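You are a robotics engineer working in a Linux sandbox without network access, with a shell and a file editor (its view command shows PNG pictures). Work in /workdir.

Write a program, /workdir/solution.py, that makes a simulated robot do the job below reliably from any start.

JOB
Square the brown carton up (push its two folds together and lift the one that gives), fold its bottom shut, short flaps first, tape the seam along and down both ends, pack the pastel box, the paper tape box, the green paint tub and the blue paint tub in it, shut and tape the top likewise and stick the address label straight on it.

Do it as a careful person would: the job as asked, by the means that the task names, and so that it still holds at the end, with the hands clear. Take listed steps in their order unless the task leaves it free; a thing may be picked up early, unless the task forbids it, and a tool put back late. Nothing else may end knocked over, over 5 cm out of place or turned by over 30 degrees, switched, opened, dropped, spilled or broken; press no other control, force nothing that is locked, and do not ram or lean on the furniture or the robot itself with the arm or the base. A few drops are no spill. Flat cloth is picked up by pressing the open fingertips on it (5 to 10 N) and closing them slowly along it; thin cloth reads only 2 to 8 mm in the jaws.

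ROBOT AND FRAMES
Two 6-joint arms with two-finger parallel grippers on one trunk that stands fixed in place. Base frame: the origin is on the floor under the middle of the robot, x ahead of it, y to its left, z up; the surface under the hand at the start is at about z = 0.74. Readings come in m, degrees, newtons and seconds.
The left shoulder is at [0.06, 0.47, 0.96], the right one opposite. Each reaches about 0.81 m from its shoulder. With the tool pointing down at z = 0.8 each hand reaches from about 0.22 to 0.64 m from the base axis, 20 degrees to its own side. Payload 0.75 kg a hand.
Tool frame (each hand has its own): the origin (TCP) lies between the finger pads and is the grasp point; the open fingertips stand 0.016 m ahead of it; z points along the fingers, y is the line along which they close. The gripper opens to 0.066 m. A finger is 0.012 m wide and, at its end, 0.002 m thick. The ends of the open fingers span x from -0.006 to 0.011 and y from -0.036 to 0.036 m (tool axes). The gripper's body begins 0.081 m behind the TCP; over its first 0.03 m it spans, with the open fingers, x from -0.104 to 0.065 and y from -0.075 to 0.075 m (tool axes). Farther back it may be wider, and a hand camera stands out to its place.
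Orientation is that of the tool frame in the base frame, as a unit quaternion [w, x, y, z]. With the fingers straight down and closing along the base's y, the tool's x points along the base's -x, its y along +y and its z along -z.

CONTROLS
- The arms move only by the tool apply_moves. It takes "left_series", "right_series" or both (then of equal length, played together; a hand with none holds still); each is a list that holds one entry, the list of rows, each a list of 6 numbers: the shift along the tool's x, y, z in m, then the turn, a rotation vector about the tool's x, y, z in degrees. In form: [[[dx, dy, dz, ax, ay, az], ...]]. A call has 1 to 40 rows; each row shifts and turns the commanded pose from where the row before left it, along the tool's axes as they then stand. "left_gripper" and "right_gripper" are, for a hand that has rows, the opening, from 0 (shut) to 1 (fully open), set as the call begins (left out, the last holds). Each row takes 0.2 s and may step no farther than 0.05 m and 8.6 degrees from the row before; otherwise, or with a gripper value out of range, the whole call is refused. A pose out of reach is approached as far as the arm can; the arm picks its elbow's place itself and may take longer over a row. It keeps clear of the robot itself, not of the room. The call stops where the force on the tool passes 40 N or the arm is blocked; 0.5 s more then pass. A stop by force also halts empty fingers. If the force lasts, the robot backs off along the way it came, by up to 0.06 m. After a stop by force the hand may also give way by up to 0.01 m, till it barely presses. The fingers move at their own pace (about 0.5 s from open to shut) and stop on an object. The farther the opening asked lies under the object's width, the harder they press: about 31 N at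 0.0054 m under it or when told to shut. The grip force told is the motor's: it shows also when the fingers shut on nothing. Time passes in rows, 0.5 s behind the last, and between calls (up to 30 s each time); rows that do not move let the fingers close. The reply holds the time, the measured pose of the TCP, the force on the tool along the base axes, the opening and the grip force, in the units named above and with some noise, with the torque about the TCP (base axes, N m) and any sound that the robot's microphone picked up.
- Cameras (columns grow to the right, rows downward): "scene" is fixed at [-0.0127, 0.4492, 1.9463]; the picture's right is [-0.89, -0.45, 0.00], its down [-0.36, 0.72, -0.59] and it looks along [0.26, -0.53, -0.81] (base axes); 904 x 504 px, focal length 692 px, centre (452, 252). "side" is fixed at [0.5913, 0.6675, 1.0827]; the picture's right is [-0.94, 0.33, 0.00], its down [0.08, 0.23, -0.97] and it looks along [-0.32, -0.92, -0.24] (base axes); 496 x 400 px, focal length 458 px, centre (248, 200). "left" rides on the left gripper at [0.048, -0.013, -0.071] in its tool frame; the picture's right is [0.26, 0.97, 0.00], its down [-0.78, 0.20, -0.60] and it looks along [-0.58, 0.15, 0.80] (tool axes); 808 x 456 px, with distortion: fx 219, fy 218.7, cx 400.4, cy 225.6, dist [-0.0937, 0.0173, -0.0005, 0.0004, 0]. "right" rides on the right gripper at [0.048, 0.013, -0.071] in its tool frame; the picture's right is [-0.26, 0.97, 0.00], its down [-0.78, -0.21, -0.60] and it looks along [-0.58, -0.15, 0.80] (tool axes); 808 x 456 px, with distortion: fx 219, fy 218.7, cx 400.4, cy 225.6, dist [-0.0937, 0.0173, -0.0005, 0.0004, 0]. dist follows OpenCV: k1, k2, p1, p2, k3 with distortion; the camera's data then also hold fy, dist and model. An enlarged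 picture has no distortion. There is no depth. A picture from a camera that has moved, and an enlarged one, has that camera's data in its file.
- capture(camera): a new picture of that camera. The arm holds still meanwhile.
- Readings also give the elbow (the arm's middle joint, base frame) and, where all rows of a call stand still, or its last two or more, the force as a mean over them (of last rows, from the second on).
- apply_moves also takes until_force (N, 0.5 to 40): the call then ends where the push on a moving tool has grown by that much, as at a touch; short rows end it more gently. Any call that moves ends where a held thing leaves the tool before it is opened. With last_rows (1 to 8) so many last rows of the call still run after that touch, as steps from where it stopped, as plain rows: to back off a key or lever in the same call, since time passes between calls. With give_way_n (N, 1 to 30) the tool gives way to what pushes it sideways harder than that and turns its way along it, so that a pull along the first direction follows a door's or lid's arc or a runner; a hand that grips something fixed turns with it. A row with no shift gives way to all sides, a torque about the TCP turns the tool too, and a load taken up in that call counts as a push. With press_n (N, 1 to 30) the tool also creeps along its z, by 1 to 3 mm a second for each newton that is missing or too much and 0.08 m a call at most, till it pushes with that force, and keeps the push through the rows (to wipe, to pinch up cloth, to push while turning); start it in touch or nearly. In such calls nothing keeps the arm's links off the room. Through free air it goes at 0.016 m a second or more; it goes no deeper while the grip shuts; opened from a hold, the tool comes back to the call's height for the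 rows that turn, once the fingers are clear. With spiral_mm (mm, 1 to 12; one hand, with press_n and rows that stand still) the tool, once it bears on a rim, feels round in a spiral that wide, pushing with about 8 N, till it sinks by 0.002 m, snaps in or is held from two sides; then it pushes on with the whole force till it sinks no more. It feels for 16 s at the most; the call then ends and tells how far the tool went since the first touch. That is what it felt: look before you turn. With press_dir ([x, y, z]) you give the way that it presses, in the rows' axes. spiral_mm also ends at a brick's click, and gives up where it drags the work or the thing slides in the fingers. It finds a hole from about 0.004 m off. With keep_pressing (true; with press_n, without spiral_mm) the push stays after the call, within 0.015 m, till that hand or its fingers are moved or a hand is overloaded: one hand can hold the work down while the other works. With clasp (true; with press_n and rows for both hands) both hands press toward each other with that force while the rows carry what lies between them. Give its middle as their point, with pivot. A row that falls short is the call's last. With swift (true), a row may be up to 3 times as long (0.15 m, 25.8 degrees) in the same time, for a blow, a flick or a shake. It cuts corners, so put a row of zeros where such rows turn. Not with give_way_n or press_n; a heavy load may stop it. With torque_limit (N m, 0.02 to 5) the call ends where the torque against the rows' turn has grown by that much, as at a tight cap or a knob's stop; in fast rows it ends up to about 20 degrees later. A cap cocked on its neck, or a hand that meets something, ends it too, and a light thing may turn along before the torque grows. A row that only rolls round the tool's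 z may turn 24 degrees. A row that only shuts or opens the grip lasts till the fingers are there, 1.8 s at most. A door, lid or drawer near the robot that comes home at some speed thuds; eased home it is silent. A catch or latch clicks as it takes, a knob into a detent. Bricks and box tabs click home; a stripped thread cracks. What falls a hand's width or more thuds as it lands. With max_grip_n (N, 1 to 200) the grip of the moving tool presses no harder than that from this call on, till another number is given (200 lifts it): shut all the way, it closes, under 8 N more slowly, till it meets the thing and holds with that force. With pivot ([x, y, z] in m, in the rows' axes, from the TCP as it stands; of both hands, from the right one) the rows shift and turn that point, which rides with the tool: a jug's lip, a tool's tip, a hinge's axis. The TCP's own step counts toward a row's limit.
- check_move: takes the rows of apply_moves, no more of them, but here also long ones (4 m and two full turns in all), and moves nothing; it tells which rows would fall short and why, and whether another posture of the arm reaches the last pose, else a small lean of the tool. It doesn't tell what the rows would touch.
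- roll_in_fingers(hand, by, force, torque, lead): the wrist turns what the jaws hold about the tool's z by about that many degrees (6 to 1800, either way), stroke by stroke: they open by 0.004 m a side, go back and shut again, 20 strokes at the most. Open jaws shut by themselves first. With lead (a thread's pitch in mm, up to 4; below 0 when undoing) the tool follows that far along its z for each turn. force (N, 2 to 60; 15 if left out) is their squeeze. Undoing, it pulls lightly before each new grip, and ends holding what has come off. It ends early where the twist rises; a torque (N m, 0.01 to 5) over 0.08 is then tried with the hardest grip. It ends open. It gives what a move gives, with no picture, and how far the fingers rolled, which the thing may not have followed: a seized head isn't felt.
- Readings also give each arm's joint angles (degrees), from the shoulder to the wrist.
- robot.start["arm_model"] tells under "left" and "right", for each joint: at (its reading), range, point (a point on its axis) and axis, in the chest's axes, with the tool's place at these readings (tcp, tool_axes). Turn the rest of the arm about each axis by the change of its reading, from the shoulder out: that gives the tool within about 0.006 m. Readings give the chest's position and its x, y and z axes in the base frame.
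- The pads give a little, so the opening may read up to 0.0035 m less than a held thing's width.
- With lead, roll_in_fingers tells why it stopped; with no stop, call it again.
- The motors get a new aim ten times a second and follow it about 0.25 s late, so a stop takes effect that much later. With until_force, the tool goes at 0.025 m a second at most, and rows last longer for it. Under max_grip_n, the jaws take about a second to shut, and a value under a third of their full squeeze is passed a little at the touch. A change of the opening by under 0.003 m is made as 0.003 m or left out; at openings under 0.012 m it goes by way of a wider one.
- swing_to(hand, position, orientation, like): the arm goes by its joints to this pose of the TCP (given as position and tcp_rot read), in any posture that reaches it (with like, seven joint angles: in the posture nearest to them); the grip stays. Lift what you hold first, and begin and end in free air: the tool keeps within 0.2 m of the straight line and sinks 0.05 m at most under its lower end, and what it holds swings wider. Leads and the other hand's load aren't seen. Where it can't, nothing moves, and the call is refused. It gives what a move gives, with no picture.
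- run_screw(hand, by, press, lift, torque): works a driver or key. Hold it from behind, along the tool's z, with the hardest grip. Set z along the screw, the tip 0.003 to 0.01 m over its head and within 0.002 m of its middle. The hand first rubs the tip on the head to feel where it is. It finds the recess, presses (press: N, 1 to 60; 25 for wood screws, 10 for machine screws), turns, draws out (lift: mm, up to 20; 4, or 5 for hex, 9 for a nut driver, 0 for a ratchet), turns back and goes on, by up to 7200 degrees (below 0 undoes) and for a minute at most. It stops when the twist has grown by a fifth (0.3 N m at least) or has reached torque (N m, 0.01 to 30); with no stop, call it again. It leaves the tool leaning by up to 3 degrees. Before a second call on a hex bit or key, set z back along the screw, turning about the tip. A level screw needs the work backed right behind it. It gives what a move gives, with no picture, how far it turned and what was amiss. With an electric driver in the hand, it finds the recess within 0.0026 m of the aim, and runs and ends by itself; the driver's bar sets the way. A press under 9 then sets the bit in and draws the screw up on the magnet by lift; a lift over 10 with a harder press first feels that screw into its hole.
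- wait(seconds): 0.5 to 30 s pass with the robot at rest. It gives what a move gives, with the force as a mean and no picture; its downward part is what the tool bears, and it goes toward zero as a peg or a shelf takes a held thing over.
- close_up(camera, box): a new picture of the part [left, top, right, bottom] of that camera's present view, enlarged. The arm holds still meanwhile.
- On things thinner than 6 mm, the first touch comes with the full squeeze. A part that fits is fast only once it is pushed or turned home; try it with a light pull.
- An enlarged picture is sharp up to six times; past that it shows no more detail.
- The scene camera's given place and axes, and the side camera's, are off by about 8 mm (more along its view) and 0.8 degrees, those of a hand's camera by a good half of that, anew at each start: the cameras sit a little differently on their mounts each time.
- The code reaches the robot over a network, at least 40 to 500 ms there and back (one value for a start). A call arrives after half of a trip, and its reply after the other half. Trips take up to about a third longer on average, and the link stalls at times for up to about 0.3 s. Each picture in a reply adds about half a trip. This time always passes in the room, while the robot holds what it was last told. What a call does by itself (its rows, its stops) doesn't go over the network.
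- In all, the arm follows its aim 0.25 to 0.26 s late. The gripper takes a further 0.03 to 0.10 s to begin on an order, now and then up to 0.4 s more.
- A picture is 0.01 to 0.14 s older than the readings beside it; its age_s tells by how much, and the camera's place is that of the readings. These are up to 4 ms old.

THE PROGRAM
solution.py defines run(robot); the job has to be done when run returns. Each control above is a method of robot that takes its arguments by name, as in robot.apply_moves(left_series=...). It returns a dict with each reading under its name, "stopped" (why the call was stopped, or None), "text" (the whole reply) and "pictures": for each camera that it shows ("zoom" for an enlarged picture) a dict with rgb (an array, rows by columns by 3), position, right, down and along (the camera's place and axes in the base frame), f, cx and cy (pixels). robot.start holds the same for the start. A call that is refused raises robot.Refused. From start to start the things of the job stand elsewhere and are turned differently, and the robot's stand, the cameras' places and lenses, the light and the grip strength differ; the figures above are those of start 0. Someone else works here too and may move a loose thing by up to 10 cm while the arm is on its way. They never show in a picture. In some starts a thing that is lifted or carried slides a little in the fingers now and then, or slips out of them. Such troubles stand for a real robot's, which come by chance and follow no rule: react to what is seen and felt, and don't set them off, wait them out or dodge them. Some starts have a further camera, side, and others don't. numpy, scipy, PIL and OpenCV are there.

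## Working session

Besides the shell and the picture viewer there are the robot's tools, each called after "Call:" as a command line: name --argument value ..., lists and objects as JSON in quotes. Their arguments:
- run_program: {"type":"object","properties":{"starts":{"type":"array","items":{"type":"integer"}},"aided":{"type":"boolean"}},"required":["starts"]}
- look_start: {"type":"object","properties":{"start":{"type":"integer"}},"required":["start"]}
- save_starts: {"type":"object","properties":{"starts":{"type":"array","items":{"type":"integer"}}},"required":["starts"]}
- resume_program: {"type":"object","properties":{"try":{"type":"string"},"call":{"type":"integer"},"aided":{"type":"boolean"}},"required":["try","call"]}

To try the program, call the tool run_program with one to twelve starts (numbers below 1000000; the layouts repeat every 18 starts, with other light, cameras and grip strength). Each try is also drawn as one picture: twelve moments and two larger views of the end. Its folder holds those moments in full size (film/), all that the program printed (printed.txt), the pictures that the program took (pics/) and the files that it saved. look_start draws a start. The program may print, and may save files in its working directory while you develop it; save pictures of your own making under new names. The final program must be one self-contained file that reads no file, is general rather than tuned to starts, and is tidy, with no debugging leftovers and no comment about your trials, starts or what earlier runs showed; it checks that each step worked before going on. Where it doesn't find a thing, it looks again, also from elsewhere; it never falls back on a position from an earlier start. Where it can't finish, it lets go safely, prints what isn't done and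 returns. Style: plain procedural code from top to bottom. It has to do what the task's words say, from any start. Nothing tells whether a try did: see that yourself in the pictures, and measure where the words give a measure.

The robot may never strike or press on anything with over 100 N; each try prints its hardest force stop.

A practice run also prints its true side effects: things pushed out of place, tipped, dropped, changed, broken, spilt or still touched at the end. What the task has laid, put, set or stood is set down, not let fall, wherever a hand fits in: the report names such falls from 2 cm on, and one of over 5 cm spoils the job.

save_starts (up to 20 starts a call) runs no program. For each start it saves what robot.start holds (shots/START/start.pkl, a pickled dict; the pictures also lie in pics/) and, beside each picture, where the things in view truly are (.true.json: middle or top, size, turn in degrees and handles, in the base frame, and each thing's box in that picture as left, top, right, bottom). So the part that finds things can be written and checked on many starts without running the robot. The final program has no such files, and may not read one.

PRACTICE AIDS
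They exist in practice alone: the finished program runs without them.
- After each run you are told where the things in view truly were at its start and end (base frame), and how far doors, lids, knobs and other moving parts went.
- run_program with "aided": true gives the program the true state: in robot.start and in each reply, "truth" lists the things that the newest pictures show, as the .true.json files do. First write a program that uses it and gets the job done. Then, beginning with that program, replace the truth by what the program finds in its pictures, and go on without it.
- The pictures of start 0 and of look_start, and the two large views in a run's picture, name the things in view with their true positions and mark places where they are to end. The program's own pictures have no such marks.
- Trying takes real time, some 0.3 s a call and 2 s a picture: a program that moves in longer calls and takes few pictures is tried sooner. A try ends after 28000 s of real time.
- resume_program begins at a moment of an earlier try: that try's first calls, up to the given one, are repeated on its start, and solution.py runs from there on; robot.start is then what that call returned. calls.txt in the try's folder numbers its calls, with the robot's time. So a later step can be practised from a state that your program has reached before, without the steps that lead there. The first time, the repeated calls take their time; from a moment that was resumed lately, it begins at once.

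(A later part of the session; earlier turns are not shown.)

```bash
cd /workdir && cat dev/mock.py && cat dev/t21.py && cat dev/full.py && cat dev/sum.py && cat dev/dbg.py && cat dev/mk.py
```

```text
"""kinematic dry run of the steps: reach margins, joint-limit margins, wrist singularity, clearances"""
exec(open('/workdir/dev/kin1.py').read())
import sys
sys.path.insert(0,'/workdir/dev')
REC=[]
def _sync(h): S['at',h]=goal(h); S['read',h]=S['goal',h]-S['offset',h]
def drive(paths,grip={},hold=0,**o):
    for h,g in grip.items(): S['gap',h]=g
    for h,path in paths.items():
        for q in path:
            REC.append((h,q,S['gap',h],np.abs(q-S['goal',h]).max(),[f.name for f in __import__('traceback').extract_stack()][1:-1])); S['goal',h]=q
        _sync(h)
def swing_joints(h,q):
    REC.append((h,q,S['gap',h],99,['JOINTS'])); S['goal',h]=q; _sync(h); return dict(stopped=None)
def wait(s): pass
def picture(n): return None
def holds(h,w): return True
def spot(*a,**k): return True
def see_hang(): S['hang']=HANG; return True
def see_carton(short,long,hands=HANDS):
    look_round(frame()[0],0,hands); return V(long,long)
HANG=(V(-0.06,-0.015,-0.005),51)
def reset():
    REC.clear(); S['heard']=[]; S['taken']={}
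    for h in HANDS:
        S['goal',h]=ik(h,V(0.3,0.36*SIDE[h],1.05),aim(-20*SIDE[h])); _sync(h); S['gap',h]=OPEN
BODY=np.array([V(x,y,z) for x,z in((0.045,-0.055),(0.065,-0.06),(0.065,-0.085)) for y in(-0.021,0.034)]+[V(-0.104,y,-0.095) for y in(-0.021,0.021)]+[V(x,y,z) for x in(-0.035,0.02) for y in(-0.075,0.075) for z in(-0.081,-0.11)]+[V(0.035*cs(a)[0],0.035*cs(a)[1],z) for a in range(0,360,90) for z in(-0.15,-0.2)])
def hand_points(h,q,gap):
    p,R=fk(h,q); return np.vstack([finger(-1,gap)[::3],finger(1,gap)[::3],BODY])@R.T+p
def report(tag,blocks={}):
    o=[]
    for h in HANDS:
        r=[x for x in REC if x[0]==h]
        if not r: continue
        Q=np.array([x[1] for x in r]); st=np.array([stretch(h,*fk(h,q)) for q in Q]); lim=np.minimum(Q-LIMITS[:,0],LIMITS[:,1]-Q)
        k=np.unravel_index(lim.argmin(),lim.shape); jump=max(x[3] for x in r)
        s='%s str %d lim q%d %d q5 %d jump %d'%(h[0],st.max()*1000,k[1]+1,lim.min(),np.abs(Q[:,4]).min(),jump)
        P=np.vstack([hand_points(h,x[1],x[2]) for x in r])
        s+=' z %d'%(P[:,2].min()*1000)
        A=np.array([chain(h,q)[:2] for q in Q]).reshape(-1,3); y=min(A[:,1].min()-0.05,P[:,1].min())
        if y<-0.6: s+=' WALL %d'%(y*1000)
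        if np.hypot(A[:,0]+0.2,A[:,1]+0.02).min()<0.2: s+=' pole %d'%(np.hypot(A[:,0]+0.2,A[:,1]+0.02).min()*1000)
        for n,(at,l,w,top) in dict(blocks,stand=(V(0,0,0),0.34,1.2,STAND)).items():
            x,y,z=((P-V(*at[:2],0))@rot(Z,at[2])).T; d=np.maximum(oblong(x,y,l,w),z-top).min()
            if d<0.02: s+=' %s %d'%(n,d*1000)
        o.append(s)
    print('%-14s'%tag,' | '.join(o)); REC.clear()
def trial(tag,f,*a,blocks={}):
    try: f(*a)
    except Failed as e:
        import traceback; print('%-14s'%tag,'FAILED',e,[fr.name+':%d'%fr.lineno for fr in traceback.extract_tb(e.__traceback__)][1:3]); REC.clear(); return False
    report(tag,blocks); return True
exec(open('/workdir/dev/mock.py').read())
def lab(*a):pass
mark=log=lab
from lays import layout
LAB=[V(*layout(s)['address label']['centre'][:2],layout(s)['address label']['yaw']) for s in range(18)]
B={'kit':(V(0.4,0.37,0),0.5,0.4,0.787),'pil':(V(0.6,0.38,0),0.2,0.4,0.815),'gun':(V(0.41,-0.49,10),0.31,0.13,0.795)}
for k,l in enumerate(LAB):
    B['f%d'%k]=(l+0.038*axes(l[2])[1],0.12,0.118,0.815); B['l%d'%k]=(l,0.06,0.09,0.816)
for a,b in [(WORK[ON_FLAPS],WORK[ON_BOTTOM])]:
    WORK[ON_FLAPS],WORK[ON_BOTTOM]=V(*a),V(*b); reset(); print(a,b)
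    T=lambda f,*a,**k:trial(f.__name__,f,*a,blocks=k.get('B',B)); NG={k:v for k,v in B.items() if k!='gun'}
    T(push_folds,V(0.32,-0.13,TABLE),-90,2,0); look_round(V(0.32,-0.17,0.79),0)
    S['tube']=V(0.32,-0.13,TABLE),-90,78; T(stand_up); T(find_carton,0,0); T(fold_short); T(find_carton,0,0); T(bring_carton,0,0); T(fold_long,0); T(find_carton,0,0)
    S['seen','tape gun']=V(0.41,-0.55,10); T(take_gun,B=NG); T(find_carton,95,52,('left',)); T(lay_tape); T(lay_gun,B=NG); T(find_carton,0,0)
    T(flip); T(find_carton,0,0); T(splay); T(find_carton,0,0); rest('left')
    for n in PACKING: S['seen',n]=V(*GOODS[n][3],90); T(pack,n)
    T(find_carton,0,0); T(fold_short); T(find_carton,0,0); T(fold_long,-47); T(find_carton,0,0); T(take_gun,B=NG); T(find_carton,95,52,('left',)); T(lay_tape); T(lay_gun,B=NG); T(find_carton,0,0)
    if 1:
      for k,l in enumerate(LAB):
        find_carton(0,0); REC.clear(); S['seen','address label']=l; _d=drive
        def drive(paths,grip={},**o): _d(paths,{h:max(g,0.0004) for h,g in grip.items()})
        trial('label %d'%k,stick_label,blocks={'kit':B['kit'],'pil':B['pil'],'f':B['f%d'%k],'box':(b,0.207,0.147,0.838)}); drive=_d
traced('see_carton','lay_tape','see_hang','fold_long','find_lying')
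def loud(name,bad):
    g=globals()[name]
    def w(*a,**k):
        r=g(*a,**k)
        if bad(r): log('%4d'%S['n'],'!!',name,[x for x in a if isinstance(x,(str,int))],r); tell_of(*[x for x in a if isinstance(x,str) and len(x)>6]) if any(isinstance(x,str) and len(x)>6 for x in a) else 0
        return r
    globals()[name]=w
for _n in('grasp','find','lower_in','find_gun'): loud(_n,lambda r:not r)
_w=wait
def wait(t):
    _w(t)
    if t==20 and S['gap','left']<0.03 and S['gap','left']>0.008: log('       pinch',*['%s g %.1f lag %s'%(h[0],S['gap',h]*1000,ints(lag(h)*1000)) for h in HANDS])
after('fold_short',lambda r:tell('short'))
after('fold_long',lambda r,*a:tell('long'))
after('push_folds',lambda r,*a:tell('pushed'))
after('lay_tape',lambda r:(tell('taped'),inhand()))
after('lay_gun',lambda r:tell_of('gun'))
after('lower_in',lambda r,n:inbox(n))
after('take_label',lambda r:lab('off'))
after('see_hang',lambda r:overlay('g') if not r else 0)
after('see_carton',lambda r,*a:overlay('c') if S['fit'][1]<0.56 else 0)
_pf=push_folds; _mv=move
def push_folds(c,yaw,*a):
    global move
    def move(w,**k):
        r=_mv(w,**k)
        if np.linalg.norm(S['push','left'])>0.1 or k.get('step')==0.003: log('%4d    push %.0f'%(S['n'],np.linalg.norm(S['push','left'])),*['%s z %d lag %s F %s'%(h[0],S['at',h][0][2]*1000,ints(lag(h)*1000),ints(S['force',h])) for h in HANDS])
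        return r
    _pf(c,yaw,*a); move=_mv
def staged(k,f):
    def g():
        if k<S.get('step',0): return
        log('==',k,STEPS[k][0]); f(); S['step']=k+1
        if k>1: tell()
        mark('%d'%(k+1))
        if k in(5,8,11): peek('scene',frame()[0],0.22)
    return g
STEPS=[(n,staged(k,globals()[f.__name__])) for k,(n,f) in enumerate(STEPS)]
_b2=begin
def begin(robot): _b2(robot); S['mute']=True; S.setdefault('taken',{})
def print(*a): builtins.print(*a); log(*a)
_run=run
@guarded
def run(robot):
    _run(robot)
    if 'level' in S: lab('end'); tell_of('paint','pastel','paper')
#!/usr/bin/env python3
"""sum.py RUN: the notable lines of each log of a run"""
import sys,glob,re
for d in sorted(glob.glob('/workdir/runs/%s_*'%sys.argv[1].zfill(3)),key=lambda d:int(d.split('start')[1])):
    try: L=open(d+'/log.txt').read().split('\n')
    except Exception: print(d,'no log'); continue
    print('#####',d.split('/')[-1]); o=[]
    for l in L:
        s=re.sub(r'\s+',' ',l).strip()
        if s.startswith('MARK'): o.append('[%s@%s]'%tuple(s.split()[1:3]))
        elif s.startswith('B short'): o.append('short('+' '.join(re.findall(r'[BT] (l\S+ r\S+)',s))+')')
        elif 'lay_tape' in s: o.append('tape'+s.split('->')[1].replace(' ',''))
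        elif 'held thing left' in s: o.append('~'+s.split()[0])
        elif '>>' in s and 'heard' in s and 'stopped' not in s:
            w=set(s.split('heard:')[1].replace(',',' ').split())-{'rip','snap'}
            if w: o.append('%s:%s'%(s.split()[0],'+'.join(w)))
        elif '>>' in s: o.append('\n   '+s[:130]+'\n')
        elif '!!' in s: o.append('!'+s.split()[0]+' '+' '.join(s.split()[2:]).replace("'",''))
        elif re.match(r'(Stopped|The hands|Traceback|File|\w+Error|END)',s) or ' label end' in s: o.append('\n   '+s[:200])
        elif '-> None' in s or '-> False' in s: o.append('!'+s[:50])
    print(' '.join(o))

# ---- development only
import pickle,base64,zlib,builtins,time
def log(*a):
    with open('log.txt','a') as f: f.write(' '.join(str(x) for x in a)+'\n')
def ints(v): return ','.join('%d'%round(x) for x in v)
_call=call; _begin=begin; _send=send
def call(name,**k):
    r=_call(name,**k); S['n']=S.get('n',0)+1; S['t']=r.get('time_s',S.get('t',0))
    if r.get('truth'):
        S['truth']={t['name']:t for t in r['truth']}
    ex=[l[:110] for l in r['text'].split('\n') if (l.startswith('heard') and not (S.get('mute') and set(l[6:].replace(',',' ').split())<={'rip'})) or 'out of reach' in l or 'would meet' in l]
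    if r.get('stopped') or ex: log('%4d >>'%S['n'],name,(r.get('stopped') or '')[:100],*ex)
    return r
def begin(robot):
    if RESUME:
        S.update(pickle.loads(zlib.decompress(base64.b64decode(RESUME[min(RESUME,key=lambda t:abs(t-robot.start.get('time_s',0)))])))); S['robot']=robot
        for h in HANDS: S.setdefault(('push',h),np.zeros(3))
        if ('order','left') in S: return
        old=dict(S); _begin(robot); S.update({k:old[k] for k in old if k in('n','truth','boxyaw') or k[0]=='cam'})
        S['offset','left']=V(-1.2,-0.2,-0.2,2.6,1.8,-4.2); S['offset','right']=V(-0.9,0.5,-0.3,2.3,0.3,-3.0)
        wait(0.5); relax(*HANDS); return
    _begin(robot)
    S['truth']={t['name']:t for t in robot.start.get('truth',[])}
    for c in ('scene','side'):
        if c in robot.start['pictures']: S['cam',c]={k:v for k,v in robot.start['pictures'][c].items() if k!='rgb'}
def show(tag='',hs=HANDS):
    for h in ([hs] if isinstance(hs,str) else hs):
        log('%4d %s %s %s lag %s F %s g %.1f q %s'%(S['n'],tag,h[0],ints(S['at',h][0]*1000),ints(lag(h)*1000),ints(S['force',h]),S['gap',h]*1000,ints(joints(h))))
def mark(name):
    pickle.dump({k:v for k,v in S.items() if k!='robot'},open('ck_%s.pkl'%name,'wb')); log('MARK',name,S['n'],'t %d'%S.get('t',0))
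def _project(pic,P):
    d=np.array(P)-pic['position']; return pic['f']*(d@pic['right'])/(d@pic['along'])+pic['cx'],pic['f']*(d@pic['down'])/(d@pic['along'])+pic['cy']
def peek(cam,P=None,size=0.3):
    if P is None: return call('capture',camera=cam)
    c=S['cam',cam]; u,v=_project(c,P); d=np.linalg.norm(np.array(P)-c['position']); s=c['f']*size/d/2
    H,W=int(c['cy']*2),int(c['cx']*2); sx=s*W/H
    return call('close_up',camera=cam,box=[int(max(0,u-sx)),int(max(0,v-s)),int(min(W,u+sx)),int(min(H,v+s))])
def now(n): return S['truth'].get('brown carton '+n,{}).get('now')
def true_shear():
    for n in ('left wall','right wall'):
        if now(n) is not None: return now(n)
    return 180-now('back wall') if now('back wall') is not None else -1
def true_box():
    T=S['truth']; g=lambda n:V(*T['brown carton'+n]['centre']) if 'brown carton'+n in T else None
    yaw=T['brown carton']['yaw'] if 'brown carton' in T else S.get('boxyaw',0); S['boxyaw']=yaw
    l,r,f,b=g(' left wall'),g(' right wall'),g(''),g(' back wall')
    if l is not None and r is not None: return (l+r)/2,heading(r-l)
    if f is not None and b is not None: return (f+b)/2,yaw
    return None,yaw
def tell(tag=''):
    if not S.get('truth'): return
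    c,yaw=true_box(); T=S['truth']; o=[]
    for e,m in (('bottom','B'),('top','T')):
        o.append(m+' '+' '.join('%s%s'%(s[0],'?' if now(s+' '+e+' flap') is None else '%d'%round(now(s+' '+e+' flap'))) for s in ('left','right','front','back')))
    log('       B',tag,'?' if c is None else ints(c*1000),'yaw %.0f'%yaw,'tilt',T.get('brown carton',{}).get('tilt'),'lw %.1f'%true_shear(),'|',' | '.join(o))
def tell_of(*keys):
    for n,t in S.get('truth',{}).items():
        if any(k in n for k in keys) and 'centre' in t: log('       T',n,ints(V(*t['centre'])*1000),'yaw',t.get('yaw'),'tilt',t.get('tilt'),t.get('foot_top_z'))
TRUE={'tape gun':'blue tape gun','flat carton':'brown carton'}
_match=match
def match(pics,name,base,low,high,yaws,cell):
    r=_match(pics,name,base,low,high,yaws,cell); t=S.get('truth',{}).get(TRUE.get(name,name))
    if (cell<0.002 or high[0]-low[0]>0.3) and not (S.get('mute') and r[0]>1.5*TOPS[name][4] and name!='tape gun'):
        log('%4d   match'%S['n'],name,'%.2f'%r[0],ints(r[1]*V(1000,1000,1)),'' if not t else 'err '+ints(np.r_[1000*(r[1][:2]-t['centre'][:2]),wrap(r[1][2]-t['yaw'],180)*(len(yaws)>1)]))
    return r
_fit=fit
def fit(pics,model,x,spread,kind,reaches):
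    r=_fit(pics,model,x,spread,kind,reaches); S['fit']=r
    if len(x)<20 and not S.get('quiet'): log('%4d   fit'%S['n'],'%.2f'%r[1],ints(r[0][:2]*1000),' '.join('%.1f'%a for a in r[0][2:]))
    S['lastfit']=None; LAST[:]=[pics,model(r[0]),kind]
    return r
LAST=[]
def overlay(tag):
    pics,parts,kind=LAST; ims=[]
    for p in pics[:4]:
        im=np.clip(p['rgb'],0,255).astype(np.uint8).copy(); im[p['free']==0]//=2
        pts=project(p,np.vstack([k[0] for k in parts])); w,at,out,n=edges(p,parts,kind,3)
        lo,hi=np.clip(pts.min(0)-20,0,im.shape[1::-1]).astype(int),np.clip(pts.max(0)+20,0,im.shape[1::-1]).astype(int)
        if (hi-lo).min()<10: continue
        k=min(400/(hi-lo)[0],290/(hi-lo)[1]); im=cv2.resize(im[lo[1]:hi[1],lo[0]:hi[0]],None,fx=k,fy=k)
        for a in (pts-lo+0.5)*k: cv2.circle(im,(int(a[0]),int(a[1])),0,(0,0,255),-1)
        for a in (at-lo+0.5)*k: cv2.circle(im,(int(a[0]),int(a[1])),1,(255,0,0),-1)
        ims.append(np.pad(im[:290,:400],((0,290-min(290,im.shape[0])),(0,400-min(400,im.shape[1])),(0,0))))
    if ims: cv2.imwrite('fit_%04d_%s.png'%(S['n'],tag),np.hstack(ims)[...,::-1])
def traced(*names):
    for n in names:
        def make(n,f):
            def g(*a,**k):
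                r=f(*a,**k); log('%4d'%S['n'],n,*[x if isinstance(x,str) else np.round(x,3).tolist() for x in a if not isinstance(x,(dict,list,tuple))],'->',r if not isinstance(r,(tuple,np.ndarray)) else [x if isinstance(x,str) else np.round(x,3).tolist() for x in r]); return r
            return g
        globals()[n]=make(n,globals()[n])
def guarded(f):
    def run(robot):
        import traceback
        try: f(robot)
        except Exception: log(traceback.format_exc()[-600:])
        log('END call',S.get('n'),'t %d'%S.get('t',0))
    return run
def inhand():
    p,Rt=S['at','right']; t=S['truth'].get('blue tape gun')
    if t: log('       gun in tool',ints(Rt.T@(V(*t['centre'])-p)*1000),'tilt',t['tilt'],t['foot_top_z'])
def after(name,f):
    g=globals()[name]
    def w(*a,**k):
        r=g(*a,**k); f(r,*a); return r
    globals()[name]=w
def ends(tag):
    c,yaw,u,v=frame(); top=c+LID*Z; ims=[]; rise('right',1.0)
    for s in(1,-1):
        R=aim(yaw+(90 if s<0 else 0),0,(180 if s>0 else -90)); p=top+s*0.15*u+0.02*Z
        R=aim(yaw+40,10,140) if s>0 else aim(yaw+60,0,60)
        swing('right',drawn_in('right',p+0.1*Z,R),grip=OPEN); go('right',drawn_in('right',p,R)); pic=picture('right'); rise('right',1.0)
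        a,b=np.meshgrid(np.arange(-0.08,0.08,0.0005),np.arange(-0.01,0.11,0.0005))
        im=np.clip(cv2.remap(pic['rgb'],np.float32(project(pic,top+s*0.1036*u+a[...,None]*v-b[...,None]*Z)),None,cv2.INTER_LINEAR)*1.3,0,255).astype(np.uint8)
        for k in range(11): cv2.line(im,(0,20+20*k),(30 if k%5 else 60,20+20*k),(255,0,0),1)
        ims.append(im)
    R=aim(yaw+90,10,0); swing('right',drawn_in('right',top+0.1*Z+0.03*v,R)); pic=picture('right')
    a,b=np.meshgrid(np.arange(-0.12,0.12,0.000667),np.arange(-0.08,0.08,0.000667))
    ims.append(np.clip(cv2.remap(pic['rgb'],np.float32(project(pic,top+a[...,None]*u-b[...,None]*v)),None,cv2.INTER_LINEAR),0,255).astype(np.uint8)[:240])
    cv2.imwrite('ends_%s.png'%tag,np.hstack(ims)[...,::-1])
def true_roller():
    t=S['truth'].get('blue tape gun'); c,_=true_box(); p,R=S['at','right']; _,yaw,u,v=frame(); F=np.c_[u,v,Z]
    if c is not None: S['tb']=c
    if not t or 'handles' not in t or 'tb' not in S: return ''
    G=R@aim(0,S['hang'][1],180).T; ct=V(*t['centre']); d=G.T@(ct-t['handles'][0])
    pry=np.degrees(np.arctan2(d[1],d[0])-np.arctan2(0.016,0.0935)); sw=np.degrees(np.arctan2(d[2],d[0]))
    return 'true %s pry %.0f sw %.0f box %s'%(ints(F.T@(ct+G@rot(Z,pry)@rot(Y,-sw)@ROLLER-S['tb']-LID*Z)*1000),pry,sw,ints((F.T@(S['tb']-frame()[0]))[:2]*1000))
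def trace_roll():
    g=roll
    def w(*way):
        r=g(*way); log('%4d    roll'%S['n'],ints(V(*way[-1])*V(1000,1000,1)),''.join(x[0].upper() for x in r) or '-','lag',ints(rot(Z,-frame()[1])@lag('right')*1000),'g %.1f'%(S['gap','right']*1000),true_roller()); return r
    globals()['roll']=w
def lab(tag):
    t=S['truth'].get('address label'); p,R=S['at','left']; c,yaw,u,v=frame()
    if t: log('%4d   label'%S['n'],tag,ints(V(*t['centre'])*1000),'yaw',t['yaw'],'tilt',t['tilt'],t.get('foot_top_z'),'in tool',ints(R.T@(V(*t['centre'])-p)*1000),'on box',ints(rot(Z,-yaw)@(V(*t['centre'])-c)*1000),'%.0f'%wrap(t['yaw']-yaw+90,180),'gap %.2f'%(S['gap','left']*1000),'lag',ints(lag('left')*1000))

def inbox(name):
    c,yaw,u,v=frame(); t=S['truth'].get(name); old=S['seen',name]
    if t: log('       in box',name,ints(rot(Z,-yaw)@(V(*t['centre'])-V(*c[:2],TABLE))*1000),'yaw %d'%wrap(t['yaw']-yaw-90,180),'tilt',t['tilt'])
#!/usr/bin/env python3
"""mk.py exp [run ck]...: solution.py = src/*.py + dev/dbg.py + dev/exp.py; several states may be embedded"""
import sys,pickle,base64,zlib,glob
res={}
for r,ck in zip(sys.argv[2::2],sys.argv[3::2]):
    run=glob.glob('/workdir/runs/%s*'%(r if '_' in r else r.zfill(3)+'_'))[0]
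    raw=open(run+'/ck_%s.pkl'%ck,'rb').read(); st=pickle.loads(raw); res[st['t']]=base64.b64encode(zlib.compress(raw)).decode()
    print('resume try',run.split('/')[-1],'call',st['n'],'t',st['t'])
src='RESUME=%r\n'%res+'\n\n'.join(open(f).read() for f in sorted(glob.glob('/workdir/src/*.py')))+open('/workdir/dev/dbg.py').read()+open('/workdir/dev/%s.py'%sys.argv[1]).read()
compile(src,'s','exec')
open('/workdir/solution.py','w').write(src)
```

```bash
cd /workdir && cat src/a_motion.py && cat src/g_pack.py src/h_run.py
```

```text
from itertools import product

import numpy as np
import cv2
from scipy.ndimage import map_coordinates
from scipy.optimize import least_squares
from scipy.spatial.transform import Rotation

HANDS = ('left', 'right')
X, Y, Z = np.eye(3)
TABLE, STAND, STAND_EDGE = 0.74, 0.833, 0.17
OPEN = 0.066
TIP = np.array([0.002, 0.0, 0.016])
LIMITS = np.array([[-175, 175], [-104, 70], [2, 178], [-175, 175], [-105, 126], [-175, 175]], float)
GIVE = np.array([0.57, 0.22, 0.22, 0.9, 0.9, 0.0])
WRIST_TO_TOOL = np.array([[0, 0, 1], [0, 1, 0], [-1, 0, 0.0]])
S = {}


class Failed(Exception):
    """A step could not be done."""


# ---------------------------------------------------------------- geometry

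def V(*a):
    return np.array(a, float)


def cs(deg):
    return np.cos(np.radians(deg)), np.sin(np.radians(deg))


def wrap(deg, period=360):
    return (deg + period / 2) % period - period / 2


def rot(axis, deg):
    c, s = cs(deg)
    x, y, z = axis
    return c * np.eye(3) + s * np.array([[0, -z, y], [z, 0, -x], [-y, x, 0]]) + (1 - c) * np.outer(axis, axis)


def turn_of(R):
    return np.degrees(Rotation.from_matrix(R).as_rotvec())


def turned(vector):
    return Rotation.from_rotvec(np.radians(vector)).as_matrix()


def heading(d):
    return np.degrees(np.arctan2(d[1], d[0]))


def axes(yaw):
    c, s = cs(yaw)
    return V(c, s, 0), V(-s, c, 0)


def aim(yaw=0, pitch=0, roll=0):
    """Tool axes: the fingers rise by pitch from straight down toward yaw, then roll about themselves."""
    return rot(Z, yaw) @ rot(Y, -pitch) @ np.diag([-1.0, 1, -1]) @ rot(Z, roll)


def put(point, R, part=TIP):
    """The tool pose that brings a part of the hand (tool axes) to a point."""
    return point - R @ part, R


# -------------------------------------------------------------- kinematics

def shoulder(h):
    return V(0.06, 0.47 if h == 'left' else -0.47, 0.96)


def chain(h, q):
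    """Elbow, wrist, TCP and tool axes at these joint angles."""
    s = -1 if h == 'left' else 1
    R = rot(Z, s * q[0]) @ rot(Y, q[1])
    elbow = shoulder(h) + R @ V(0.06, 0, 0.3)
    R = R @ rot(Y, q[2] - 90)
    wrist = elbow + 0.3 * R[:, 0]
    R = R @ rot(X, s * q[3]) @ rot(Y, q[4]) @ rot(X, s * q[5])
    return elbow, wrist, wrist + 0.2 * R[:, 0], R @ WRIST_TO_TOOL


def fk(h, q):
    return chain(h, q)[2:]


def ik(h, p, R):
    """Joint angles for a pose, with the elbow up and the wrist bent down; None where the arm can't take it."""
    s = -1 if h == 'left' else 1
    w = p - 0.2 * R[:, 2] - shoulder(h)
    a, b, d = np.hypot(0.06, 0.3), 0.3, np.linalg.norm(w)
    if not 0.05 < d < a + b - 0.003:
        return None
    rise = np.degrees(np.arcsin(w[2] / d) + np.arccos((a * a + d * d - b * b) / (2 * a * d)))
    q2 = np.degrees(np.arctan2(0.3, 0.06)) - rise
    q3 = 270 - np.degrees(np.arccos((a * a + b * b - d * d) / (2 * a * b))) - rise - q2
    M = (rot(Z, heading(w)) @ rot(Y, q2 + q3 - 90)).T @ R @ WRIST_TO_TOOL.T
    q4 = np.degrees(np.arctan2(M[1, 0], -M[2, 0]))
    q6 = np.degrees(np.arctan2(M[0, 1], M[0, 2]))
    q = V(s * heading(w), q2, q3, s * q4, np.degrees(np.arccos(np.clip(M[0, 0], -1, 1))), s * q6)
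    read = q - S['offset', h]
    return q if (read > LIMITS[:, 0] + 1).all() and (read < LIMITS[:, 1] - 1).all() else None


def play(h, q):
    """Middle and half width of the band in which sag and friction let each joint rest off its command."""
    elbow, wrist, tcp, R = chain(h, q)
    s = -1 if h == 'left' else 1
    out, side = axes(heading(wrist - shoulder(h)))
    parts = [(0.75, (elbow + wrist) / 2), (0.75, wrist + 0.085 * R[:, 2])]
    g3 = 9.81 * sum(m * (p - elbow) @ out for m, p in parts)
    g2 = 9.81 * sum(m * (p - shoulder(h)) @ out for m, p in parts + [(0.4, elbow)])
    forearm = (wrist - elbow) / 0.3
    hinges = [(s * Z, shoulder(h)), (side, shoulder(h)), (side, elbow), (s * forearm, wrist),
              (rot(forearm, s * q[3]) @ side, wrist), (s * R[:, 2], wrist)]
    force = -S['push', h] - 9.81 * S['load', h] * Z
    torque = np.array([axis @ np.cross(tcp - p, force) for axis, p in hinges])
    middle = V(0, 0.13 + 0.19 * g2, 0.175 * g3 - 0.07, 0, 0, 0) + GIVE * torque
    half = V(0.18, 0.58 + 0.08 * abs(g2 + torque[1]), 0.23 + 0.075 * abs(g3 + torque[2]), 0.2, 0.25, 0.2)
    return middle + S['trim', h], half


# ------------------------------------------------------------------ motion

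def take(reply):
    """Keep the readings of a reply, with the joints' offsets put right."""
    for h in HANDS:
        if h + '_position' in reply:
            q = np.delete(np.array(reply[h + '_joint angles'], float), 2)
            p, R = fk(h, q + S['offset', h])
            S['read', h] = q
            S['at', h] = p + reply[h + '_position'] - fk(h, q)[0], R
            S['gap', h] = reply[h + '_finger_gap']
            S['force', h] = np.array(reply.get(h + '_mean force', reply[h + '_wrist_force']))
    for line in reply.get('text', '').split('\n'):
        if line.startswith('heard:'):
            S['heard'] += line[6:].replace(',', ' ').split()
    return reply


def call(name, **args):
    return take(getattr(S['robot'], name)(**args))


def wait(seconds):
    while seconds > 0:
        call('wait', seconds=float(np.clip(seconds, 0.5, 30)))
        seconds -= 30


def joints(h):
    return S['read', h] + S['offset', h]


def goal(h):
    return fk(h, S['goal', h])


def swing_joints(h, q):
    """An absolute move by the joints; it also makes the controller's command known again."""
    order = q - S['offset', h] - play(h, q)[0]
    p, R = fk(h, order)
    x, y, z, w = Rotation.from_matrix(R).as_quat()
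    reply = call('swing_to', hand=h, position=p.tolist(), orientation=[w, x, y, z], like=np.insert(order, 2, 0).tolist())
    S['goal', h], S['order', h] = q, order
    if reply['stopped']:
        S['goal', h], S['order', h] = joints(h), S['read', h]
    return reply


def relax(*hands):
    """Command the hands to where they are."""
    for h in hands:
        swing_joints(h, joints(h))


def send(orders, grip={}, **options):
    """Play lists of commanded joint angles, equally long, for one hand or both."""
    poses = {h: [fk(h, q) for q in [S['order', h]] + o] for h, o in orders.items()}
    rows = {h: [] for h in orders}
    for k in range(len(next(iter(orders.values())))):
        steps = {h: (p[k], p[k + 1][0] - p[k][0], turn_of(p[k][1].T @ p[k + 1][1])) for h, p in poses.items()}
        n = int(max(max(np.linalg.norm(d) / 0.049, np.linalg.norm(t) / 8.5) for _, d, t in steps.values())) + 1
        for h, ((_, R), d, t) in steps.items():
            rows[h] += [np.r_[(R @ turned(t * i / n)).T @ d / n, t / n].round(9).tolist() for i in range(n)]
    count = len(next(iter(rows.values())))
    size = -(-count // -(-count // 40))
    for first in range(0, count, size):
        args = {h + '_series': [r[first:first + size]] for h, r in rows.items()}
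        args.update({h + '_gripper': float(np.clip(g / OPEN, 0, 1)) for h, g in grip.items()})
        reply = call('apply_moves', **args, **options)
        if not reply['stopped'] and 'out of reach' in reply['text']:
            reply['stopped'] = 'out of reach'
        if reply['stopped']:
            wait(0.5)
            relax(*(HANDS if 'now the measured one' in reply['text'] else orders))
            return reply['stopped']
    for h, o in orders.items():
        S['order', h] = o[-1]
    return None


def drive(paths, grip={}, hold=0, **options):
    """Follow lists of true joint angles, taking up the friction on the way and letting go of it at the end."""
    orders = {}
    for h, path in paths.items():
        last, side, orders[h] = S['goal', h], np.zeros(6), []
        for q in path:
            middle, half = play(h, q)
            side = np.where(np.abs(q - last) > 0.01, np.sign(q - last), side)
            orders[h].append(q - S['offset', h] - middle + side * half)
            last = q
        orders[h] += [orders[h][-1]] * 2 + [last - S['offset', h] - middle] * (1 + hold)
        S['goal', h] = last
    return send(orders, grip, **options)


def move(ways, step=0.03, turn=6, **options):
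    """Take one hand or both along straight lines through poses (point, axes); None keeps either."""
    ways = {h: w if isinstance(w, list) else [w] for h, w in ways.items()}
    paths = {h: [] for h in ways}
    now = {h: goal(h) for h in ways}
    for k in range(max(map(len, ways.values()))):
        legs = {}
        for h, way in ways.items():
            p, R = way[min(k, len(way) - 1)]
            p, R = now[h][0] if p is None else p, now[h][1] if R is None else R
            legs[h] = now[h], p - now[h][0], turn_of(now[h][1].T @ R)
            now[h] = p, R
        n = int(max(max(np.linalg.norm(d) / step, np.linalg.norm(t) / turn) for _, d, t in legs.values()) - 1e-6) + 1
        for h, ((p, R), d, t) in legs.items():
            for i in range(1, n + 1):
                q = ik(h, p + d * i / n, R @ turned(t * i / n))
                if q is None or np.abs(q - (paths[h] or [S['goal', h]])[-1]).max() > 60:
                    raise Failed('the %s arm has no way to %s' % (h, np.round(p + d, 3)))
                paths[h].append(q)
    return drive(paths, **options)


def go(h, *way, grip=None, **options):
    return move({h: list(way) or [(None, None)]}, grip={} if grip is None else {h: grip}, **options)


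def set_jaws(gap, hands=HANDS, **options):
    poses = {h: goal(h) for h in hands}
    for _ in range(4):
        if not move(poses, grip={h: gap for h in hands}, hold=2, **options):
            return


def shift(h, d, **options):
    return go(h, (goal(h)[0] + d, None), **options)


def lag(h):
    """How far the hand is from where it was sent."""
    return S['at', h][0] - goal(h)[0]


def settle(*hands, within=0.0015):
    """In free air, correct what the friction model has missed."""
    for _ in range(4):
        off = [h for h in hands if np.linalg.norm(lag(h)) > within]
        if not off:
            return
        paths = {h: [S['goal', h]] for h in off}
        for h in off:
            S['trim', h] = np.clip(S['trim', h] + 0.5 * (joints(h) - S['goal', h]), -1.5, 1.5)
            S['goal', h] = joints(h)
        drive(paths)


def swing_path(h, q, over):
    """Joint angles that turn the hand as a move by the joints would, but keep it on a line, or a bow over it, if the arm can."""
    start, here, there = S['goal', h], goal(h)[0], fk(h, q)[0]
    n = int(max((np.linalg.norm(there - here) + 2 * over) / 0.035, np.abs(q - start).max() / 7)) + 1
    path = [start]
    for t in np.arange(1, n + 1) / n:
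        plain = start + (q - start) * t
        p, R = fk(h, plain)
        for share in (1, 0.75, 0.5, 0.25, 0):
            step = ik(h, p + share * (here + (there - here) * t + over * np.sqrt(4 * t * (1 - t)) * Z - p), R)
            if step is not None and np.abs(step - path[-1]).max() < 25:
                break
        path.append(plain if step is None else step)
    return path[1:]


def swing(h, pose, grip=None):
    """Go to a pose through free air; if the hand is stopped on the way, try a higher one."""
    q = ik(h, *pose)
    if q is None:
        raise Failed('the %s arm cannot reach %s' % (h, np.round(pose[0], 3)))
    for over in (0, 0.04, 0.08):
        if not drive({h: swing_path(h, q, over)}, {} if grip is None else {h: grip}):
            return
    raise Failed('the %s arm is held up on its way to %s' % (h, np.round(pose[0], 3)))


def begin(robot):
    S.clear()
    S.update(robot=robot, heard=[], taken={})
    for h in HANDS:
        S['offset', h], S['trim', h] = np.zeros((2, 6))
        S['load', h], S['push', h] = 0.0, np.zeros(3)
    take(robot.start)
    relax(*HANDS)
# ------------------------------------------------------------------ packing

# Each thing's place in the carton: along and across the seam, the height that it stands on, and the hand's tilt.
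PACKING = {
    'pastel box': (0.059, 0.016, 0.750, 22),
    'paper tape box': (-0.002, 0.016, 0.7436, 0),
    'green paint tub': (-0.002, 0.040, 0.7736, 0),
    'blue paint tub': (-0.002, -0.008, 0.7736, 0),
}


def lower_in(name):
    """Set what the right hand holds into the carton. False if it was lost on the way."""
    c, yaw, u, v = frame()
    (_, width, height, _), (along, across, base, tilt) = GOODS[name], PACKING[name]
    R, point = rot(v, -tilt) @ aim(yaw + 90, 10), c + along * u + across * v
    low = base + (height - BITE) * cs(tilt)[0] + width / 2 * cs(tilt)[1]
    at = lambda z: put(V(*point[:2], z), R)
    swing('right', at(0.97))
    go('right', at(low + 0.1))
    settle('right')
    if not holds('right', width):
        release('right', width + 0.008)
        go('right', at(0.97))
        return False
    go('right', at(low + 0.02), step=0.012)
    go('right', at(low), step=0.004)
    release('right', width + 0.008)
    go('right', at(low + 0.02), step=0.007)
    go('right', at(0.97), step=0.015)
    S['seen', name] = V(*point[:2], yaw + 90)
    return True


def pack(name):
    for attempt in range(8):
        rest('left')
        c, _, u, v = frame()
        if not find('right', name, base_of(name), attempt):
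            survey([name], attempt + 1)
        elif oblong(*(S['seen', name][:2] - c[:2]) @ np.c_[u, v][:2], 0.2, 0.14) < 0:
            return
        elif base_of(name) == TABLE:
            park(name)
        else:
            way = 90 + wrap(S['seen', name][2] - 90, 180) if 'box' in name else 90
            if grasp('right', name, aim(way, 10), attempt) and lower_in(name):
                return
    raise Failed('the %s could not be packed' % name)


def pack_all():
    for name in PACKING:
        pack(name)
    S['long'] = find_carton(0, S['long']).min()


# ---------------------------------------------------------------- the label

def take_label():
    """Pinch the end that stands out over the feeder and draw the label off. Gives the hand's axes in the label's."""
    for attempt in range(5):
        rise('left', 1.0, grip=OPEN)
        for _ in range(2):
            x, y, yaw = S['seen', 'address label']
            seen = spot([look_at('left', V(x, y, 0.815) - 0.02 * axes(yaw + 90)[0], 0.13, yaw + 90 - 15 * attempt, 25)], 'address label')
        if not seen:
            survey(['address label'], attempt)
            continue
        x, y, yaw = S['seen', 'address label']
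        w = axes(yaw + 90)[0]
        askew = np.clip(-108 - yaw, -20, 12)
        R, end = rot(Z, yaw + 90) @ rot(Y, 22) @ aim(askew, 90, 90), V(x, y, 0.815) - 0.029 * w
        back = -0.04 * axes(yaw + 90 + askew)[0]
        swing('left', put(end + back + 0.13 * Z, R), grip=0.03)
        go('left', put(end + back + 0.005 * Z, R))
        settle('left')
        go('left', put(end, R), step=0.008)
        go('left', grip=0, hold=3, max_grip_n=200)
        go('left', put(end - 0.03 * w + 0.005 * Z, R), put(end - 0.07 * w + 0.02 * Z, R), step=0.005)
        go('left', put(end - 0.08 * w + 0.15 * Z, R), step=0.015)
        left_over = match([picture('left')], 'address label', TABLE, V(x, y) - 0.03, V(x, y) + 0.03, [yaw], 0.002)[0]
        if left_over < TOPS['address label'][4] or S['gap', 'left'] > 0.0002:
            return rot(Y, 35) @ aim(askew, 90, 90)
    raise Failed('the address label could not be taken')


def dab(point, R):
    go('right', put(point + 0.012 * Z, R, LOW))
    go('right', put(point, R, LOW), step=0.004)
    S['push', 'right'] = -6 * Z
    go('right', hold=2)


def ease_off():
    S['push', 'right'] = 0 * Z
    shift('right', 0.012 * Z, step=0.006)


def lay_label(middle, yaw, held):
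    """Lay the label's free end on the lid, hold that down, let go and press the rest."""
    u, v = axes(yaw)
    R, press = rot(Z, yaw) @ held, rot(v, 12) @ aim(yaw + 90, 15)
    at = lambda up, back=0.0: put(middle + (0.049 - back - np.sqrt(0.074 ** 2 - (1.05 * up) ** 2)) * u + up * Z, R)
    swing('left', (at(0.052)[0] + 0.05 * Z, R))
    go('left', (at(0.052)[0] + 0.012 * Z, R))
    settle('left')
    go('left', *[at(up) for up in (0.05, 0.042, 0.035, 0.028)], step=0.004)
    swing('right', put(middle + 0.033 * u + 0.08 * Z, press, LOW), grip=0)
    settle('right')
    dab(middle + 0.033 * u, press)
    ease_off()
    dab(middle + 0.02 * u, press)
    go('left', grip=0.008, hold=2)
    go('left', at(0.032, 0.03), step=0.005)
    go('left', (at(0.032, 0.06)[0] + 0.06 * Z, R), (at(0.032, 0.08)[0] + 0.1 * (Z + v), R))
    ease_off()
    for along in (0.005, -0.01, -0.024, -0.037):
        dab(middle + along * u, press)
        ease_off()
    rest('right')


def stick_label():
    """Stick the label on the lid beside the seam. Should it stay on the finger, pinch it and lay it again."""
    rest('right')
    held = take_label()
    for _ in range(3):
        find_carton(95, 90, ('right',))
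        c, yaw, u, v = frame()
        middle = c + LID * Z + 0.02 * u + 0.034 * v
        lay_label(middle, yaw, held)
        S['seen', 'stuck label'] = V(*middle[:2], yaw)
        views = ((yaw + 60, 0), (yaw + 90, 20), (yaw + 30, 15))
        if any(spot([look_at('right', middle, 0.15, *view)], 'stuck label', middle[2], 0.025) for view in views):
            if abs(wrap(S['seen', 'stuck label'][2] - yaw, 180)) > 8:
                raise Failed('the label sits askew')
            return
        go('left', grip=0, hold=3)
    raise Failed('the label is not seen on the lid')
# ------------------------------------------------------------------ the job

STEPS = [
    ('look the table over', get_ready),
    ('set the goods aside', clear_table),
    ('square the carton up', square_up),
    ('stand it bottom up', stand_up),
    ('fold the bottom shut', fold_shut),
    ('tape the bottom', tape_seam),
    ('turn the carton over', flip),
    ('open its top wide', splay),
    ('pack the goods', pack_all),
    ('fold the top shut', fold_shut),
    ('tape the top', tape_seam),
    ('stick the label on', stick_label),
]


def let_go():
    """Put back whatever is held and take the hands away."""
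    S['push', 'left'] = S['push', 'right'] = 0 * Z
    if S['load', 'right']:
        rise('right', 1.2)
        lay_gun()
    if S['taken']:
        move({h: [drawn_in(h, V(*p[:2], goal(h)[0][2]), R), (p, R)] for h, (p, R) in S['taken'].items()}, step=0.01)
    set_jaws(OPEN)
    rest('right', 'left')


def run(robot):
    begin(robot)
    for k, (_, step) in enumerate(STEPS):
        try:
            step()
        except (Failed, robot.Refused) as reason:
            print('Stopped, as %s. Not done: %s.' % (reason, '; '.join(name for name, _ in STEPS[k:])))
            break
    try:
        let_go()
    except (Failed, robot.Refused) as reason:
        print('The hands are not clear, as %s.' % reason)
```

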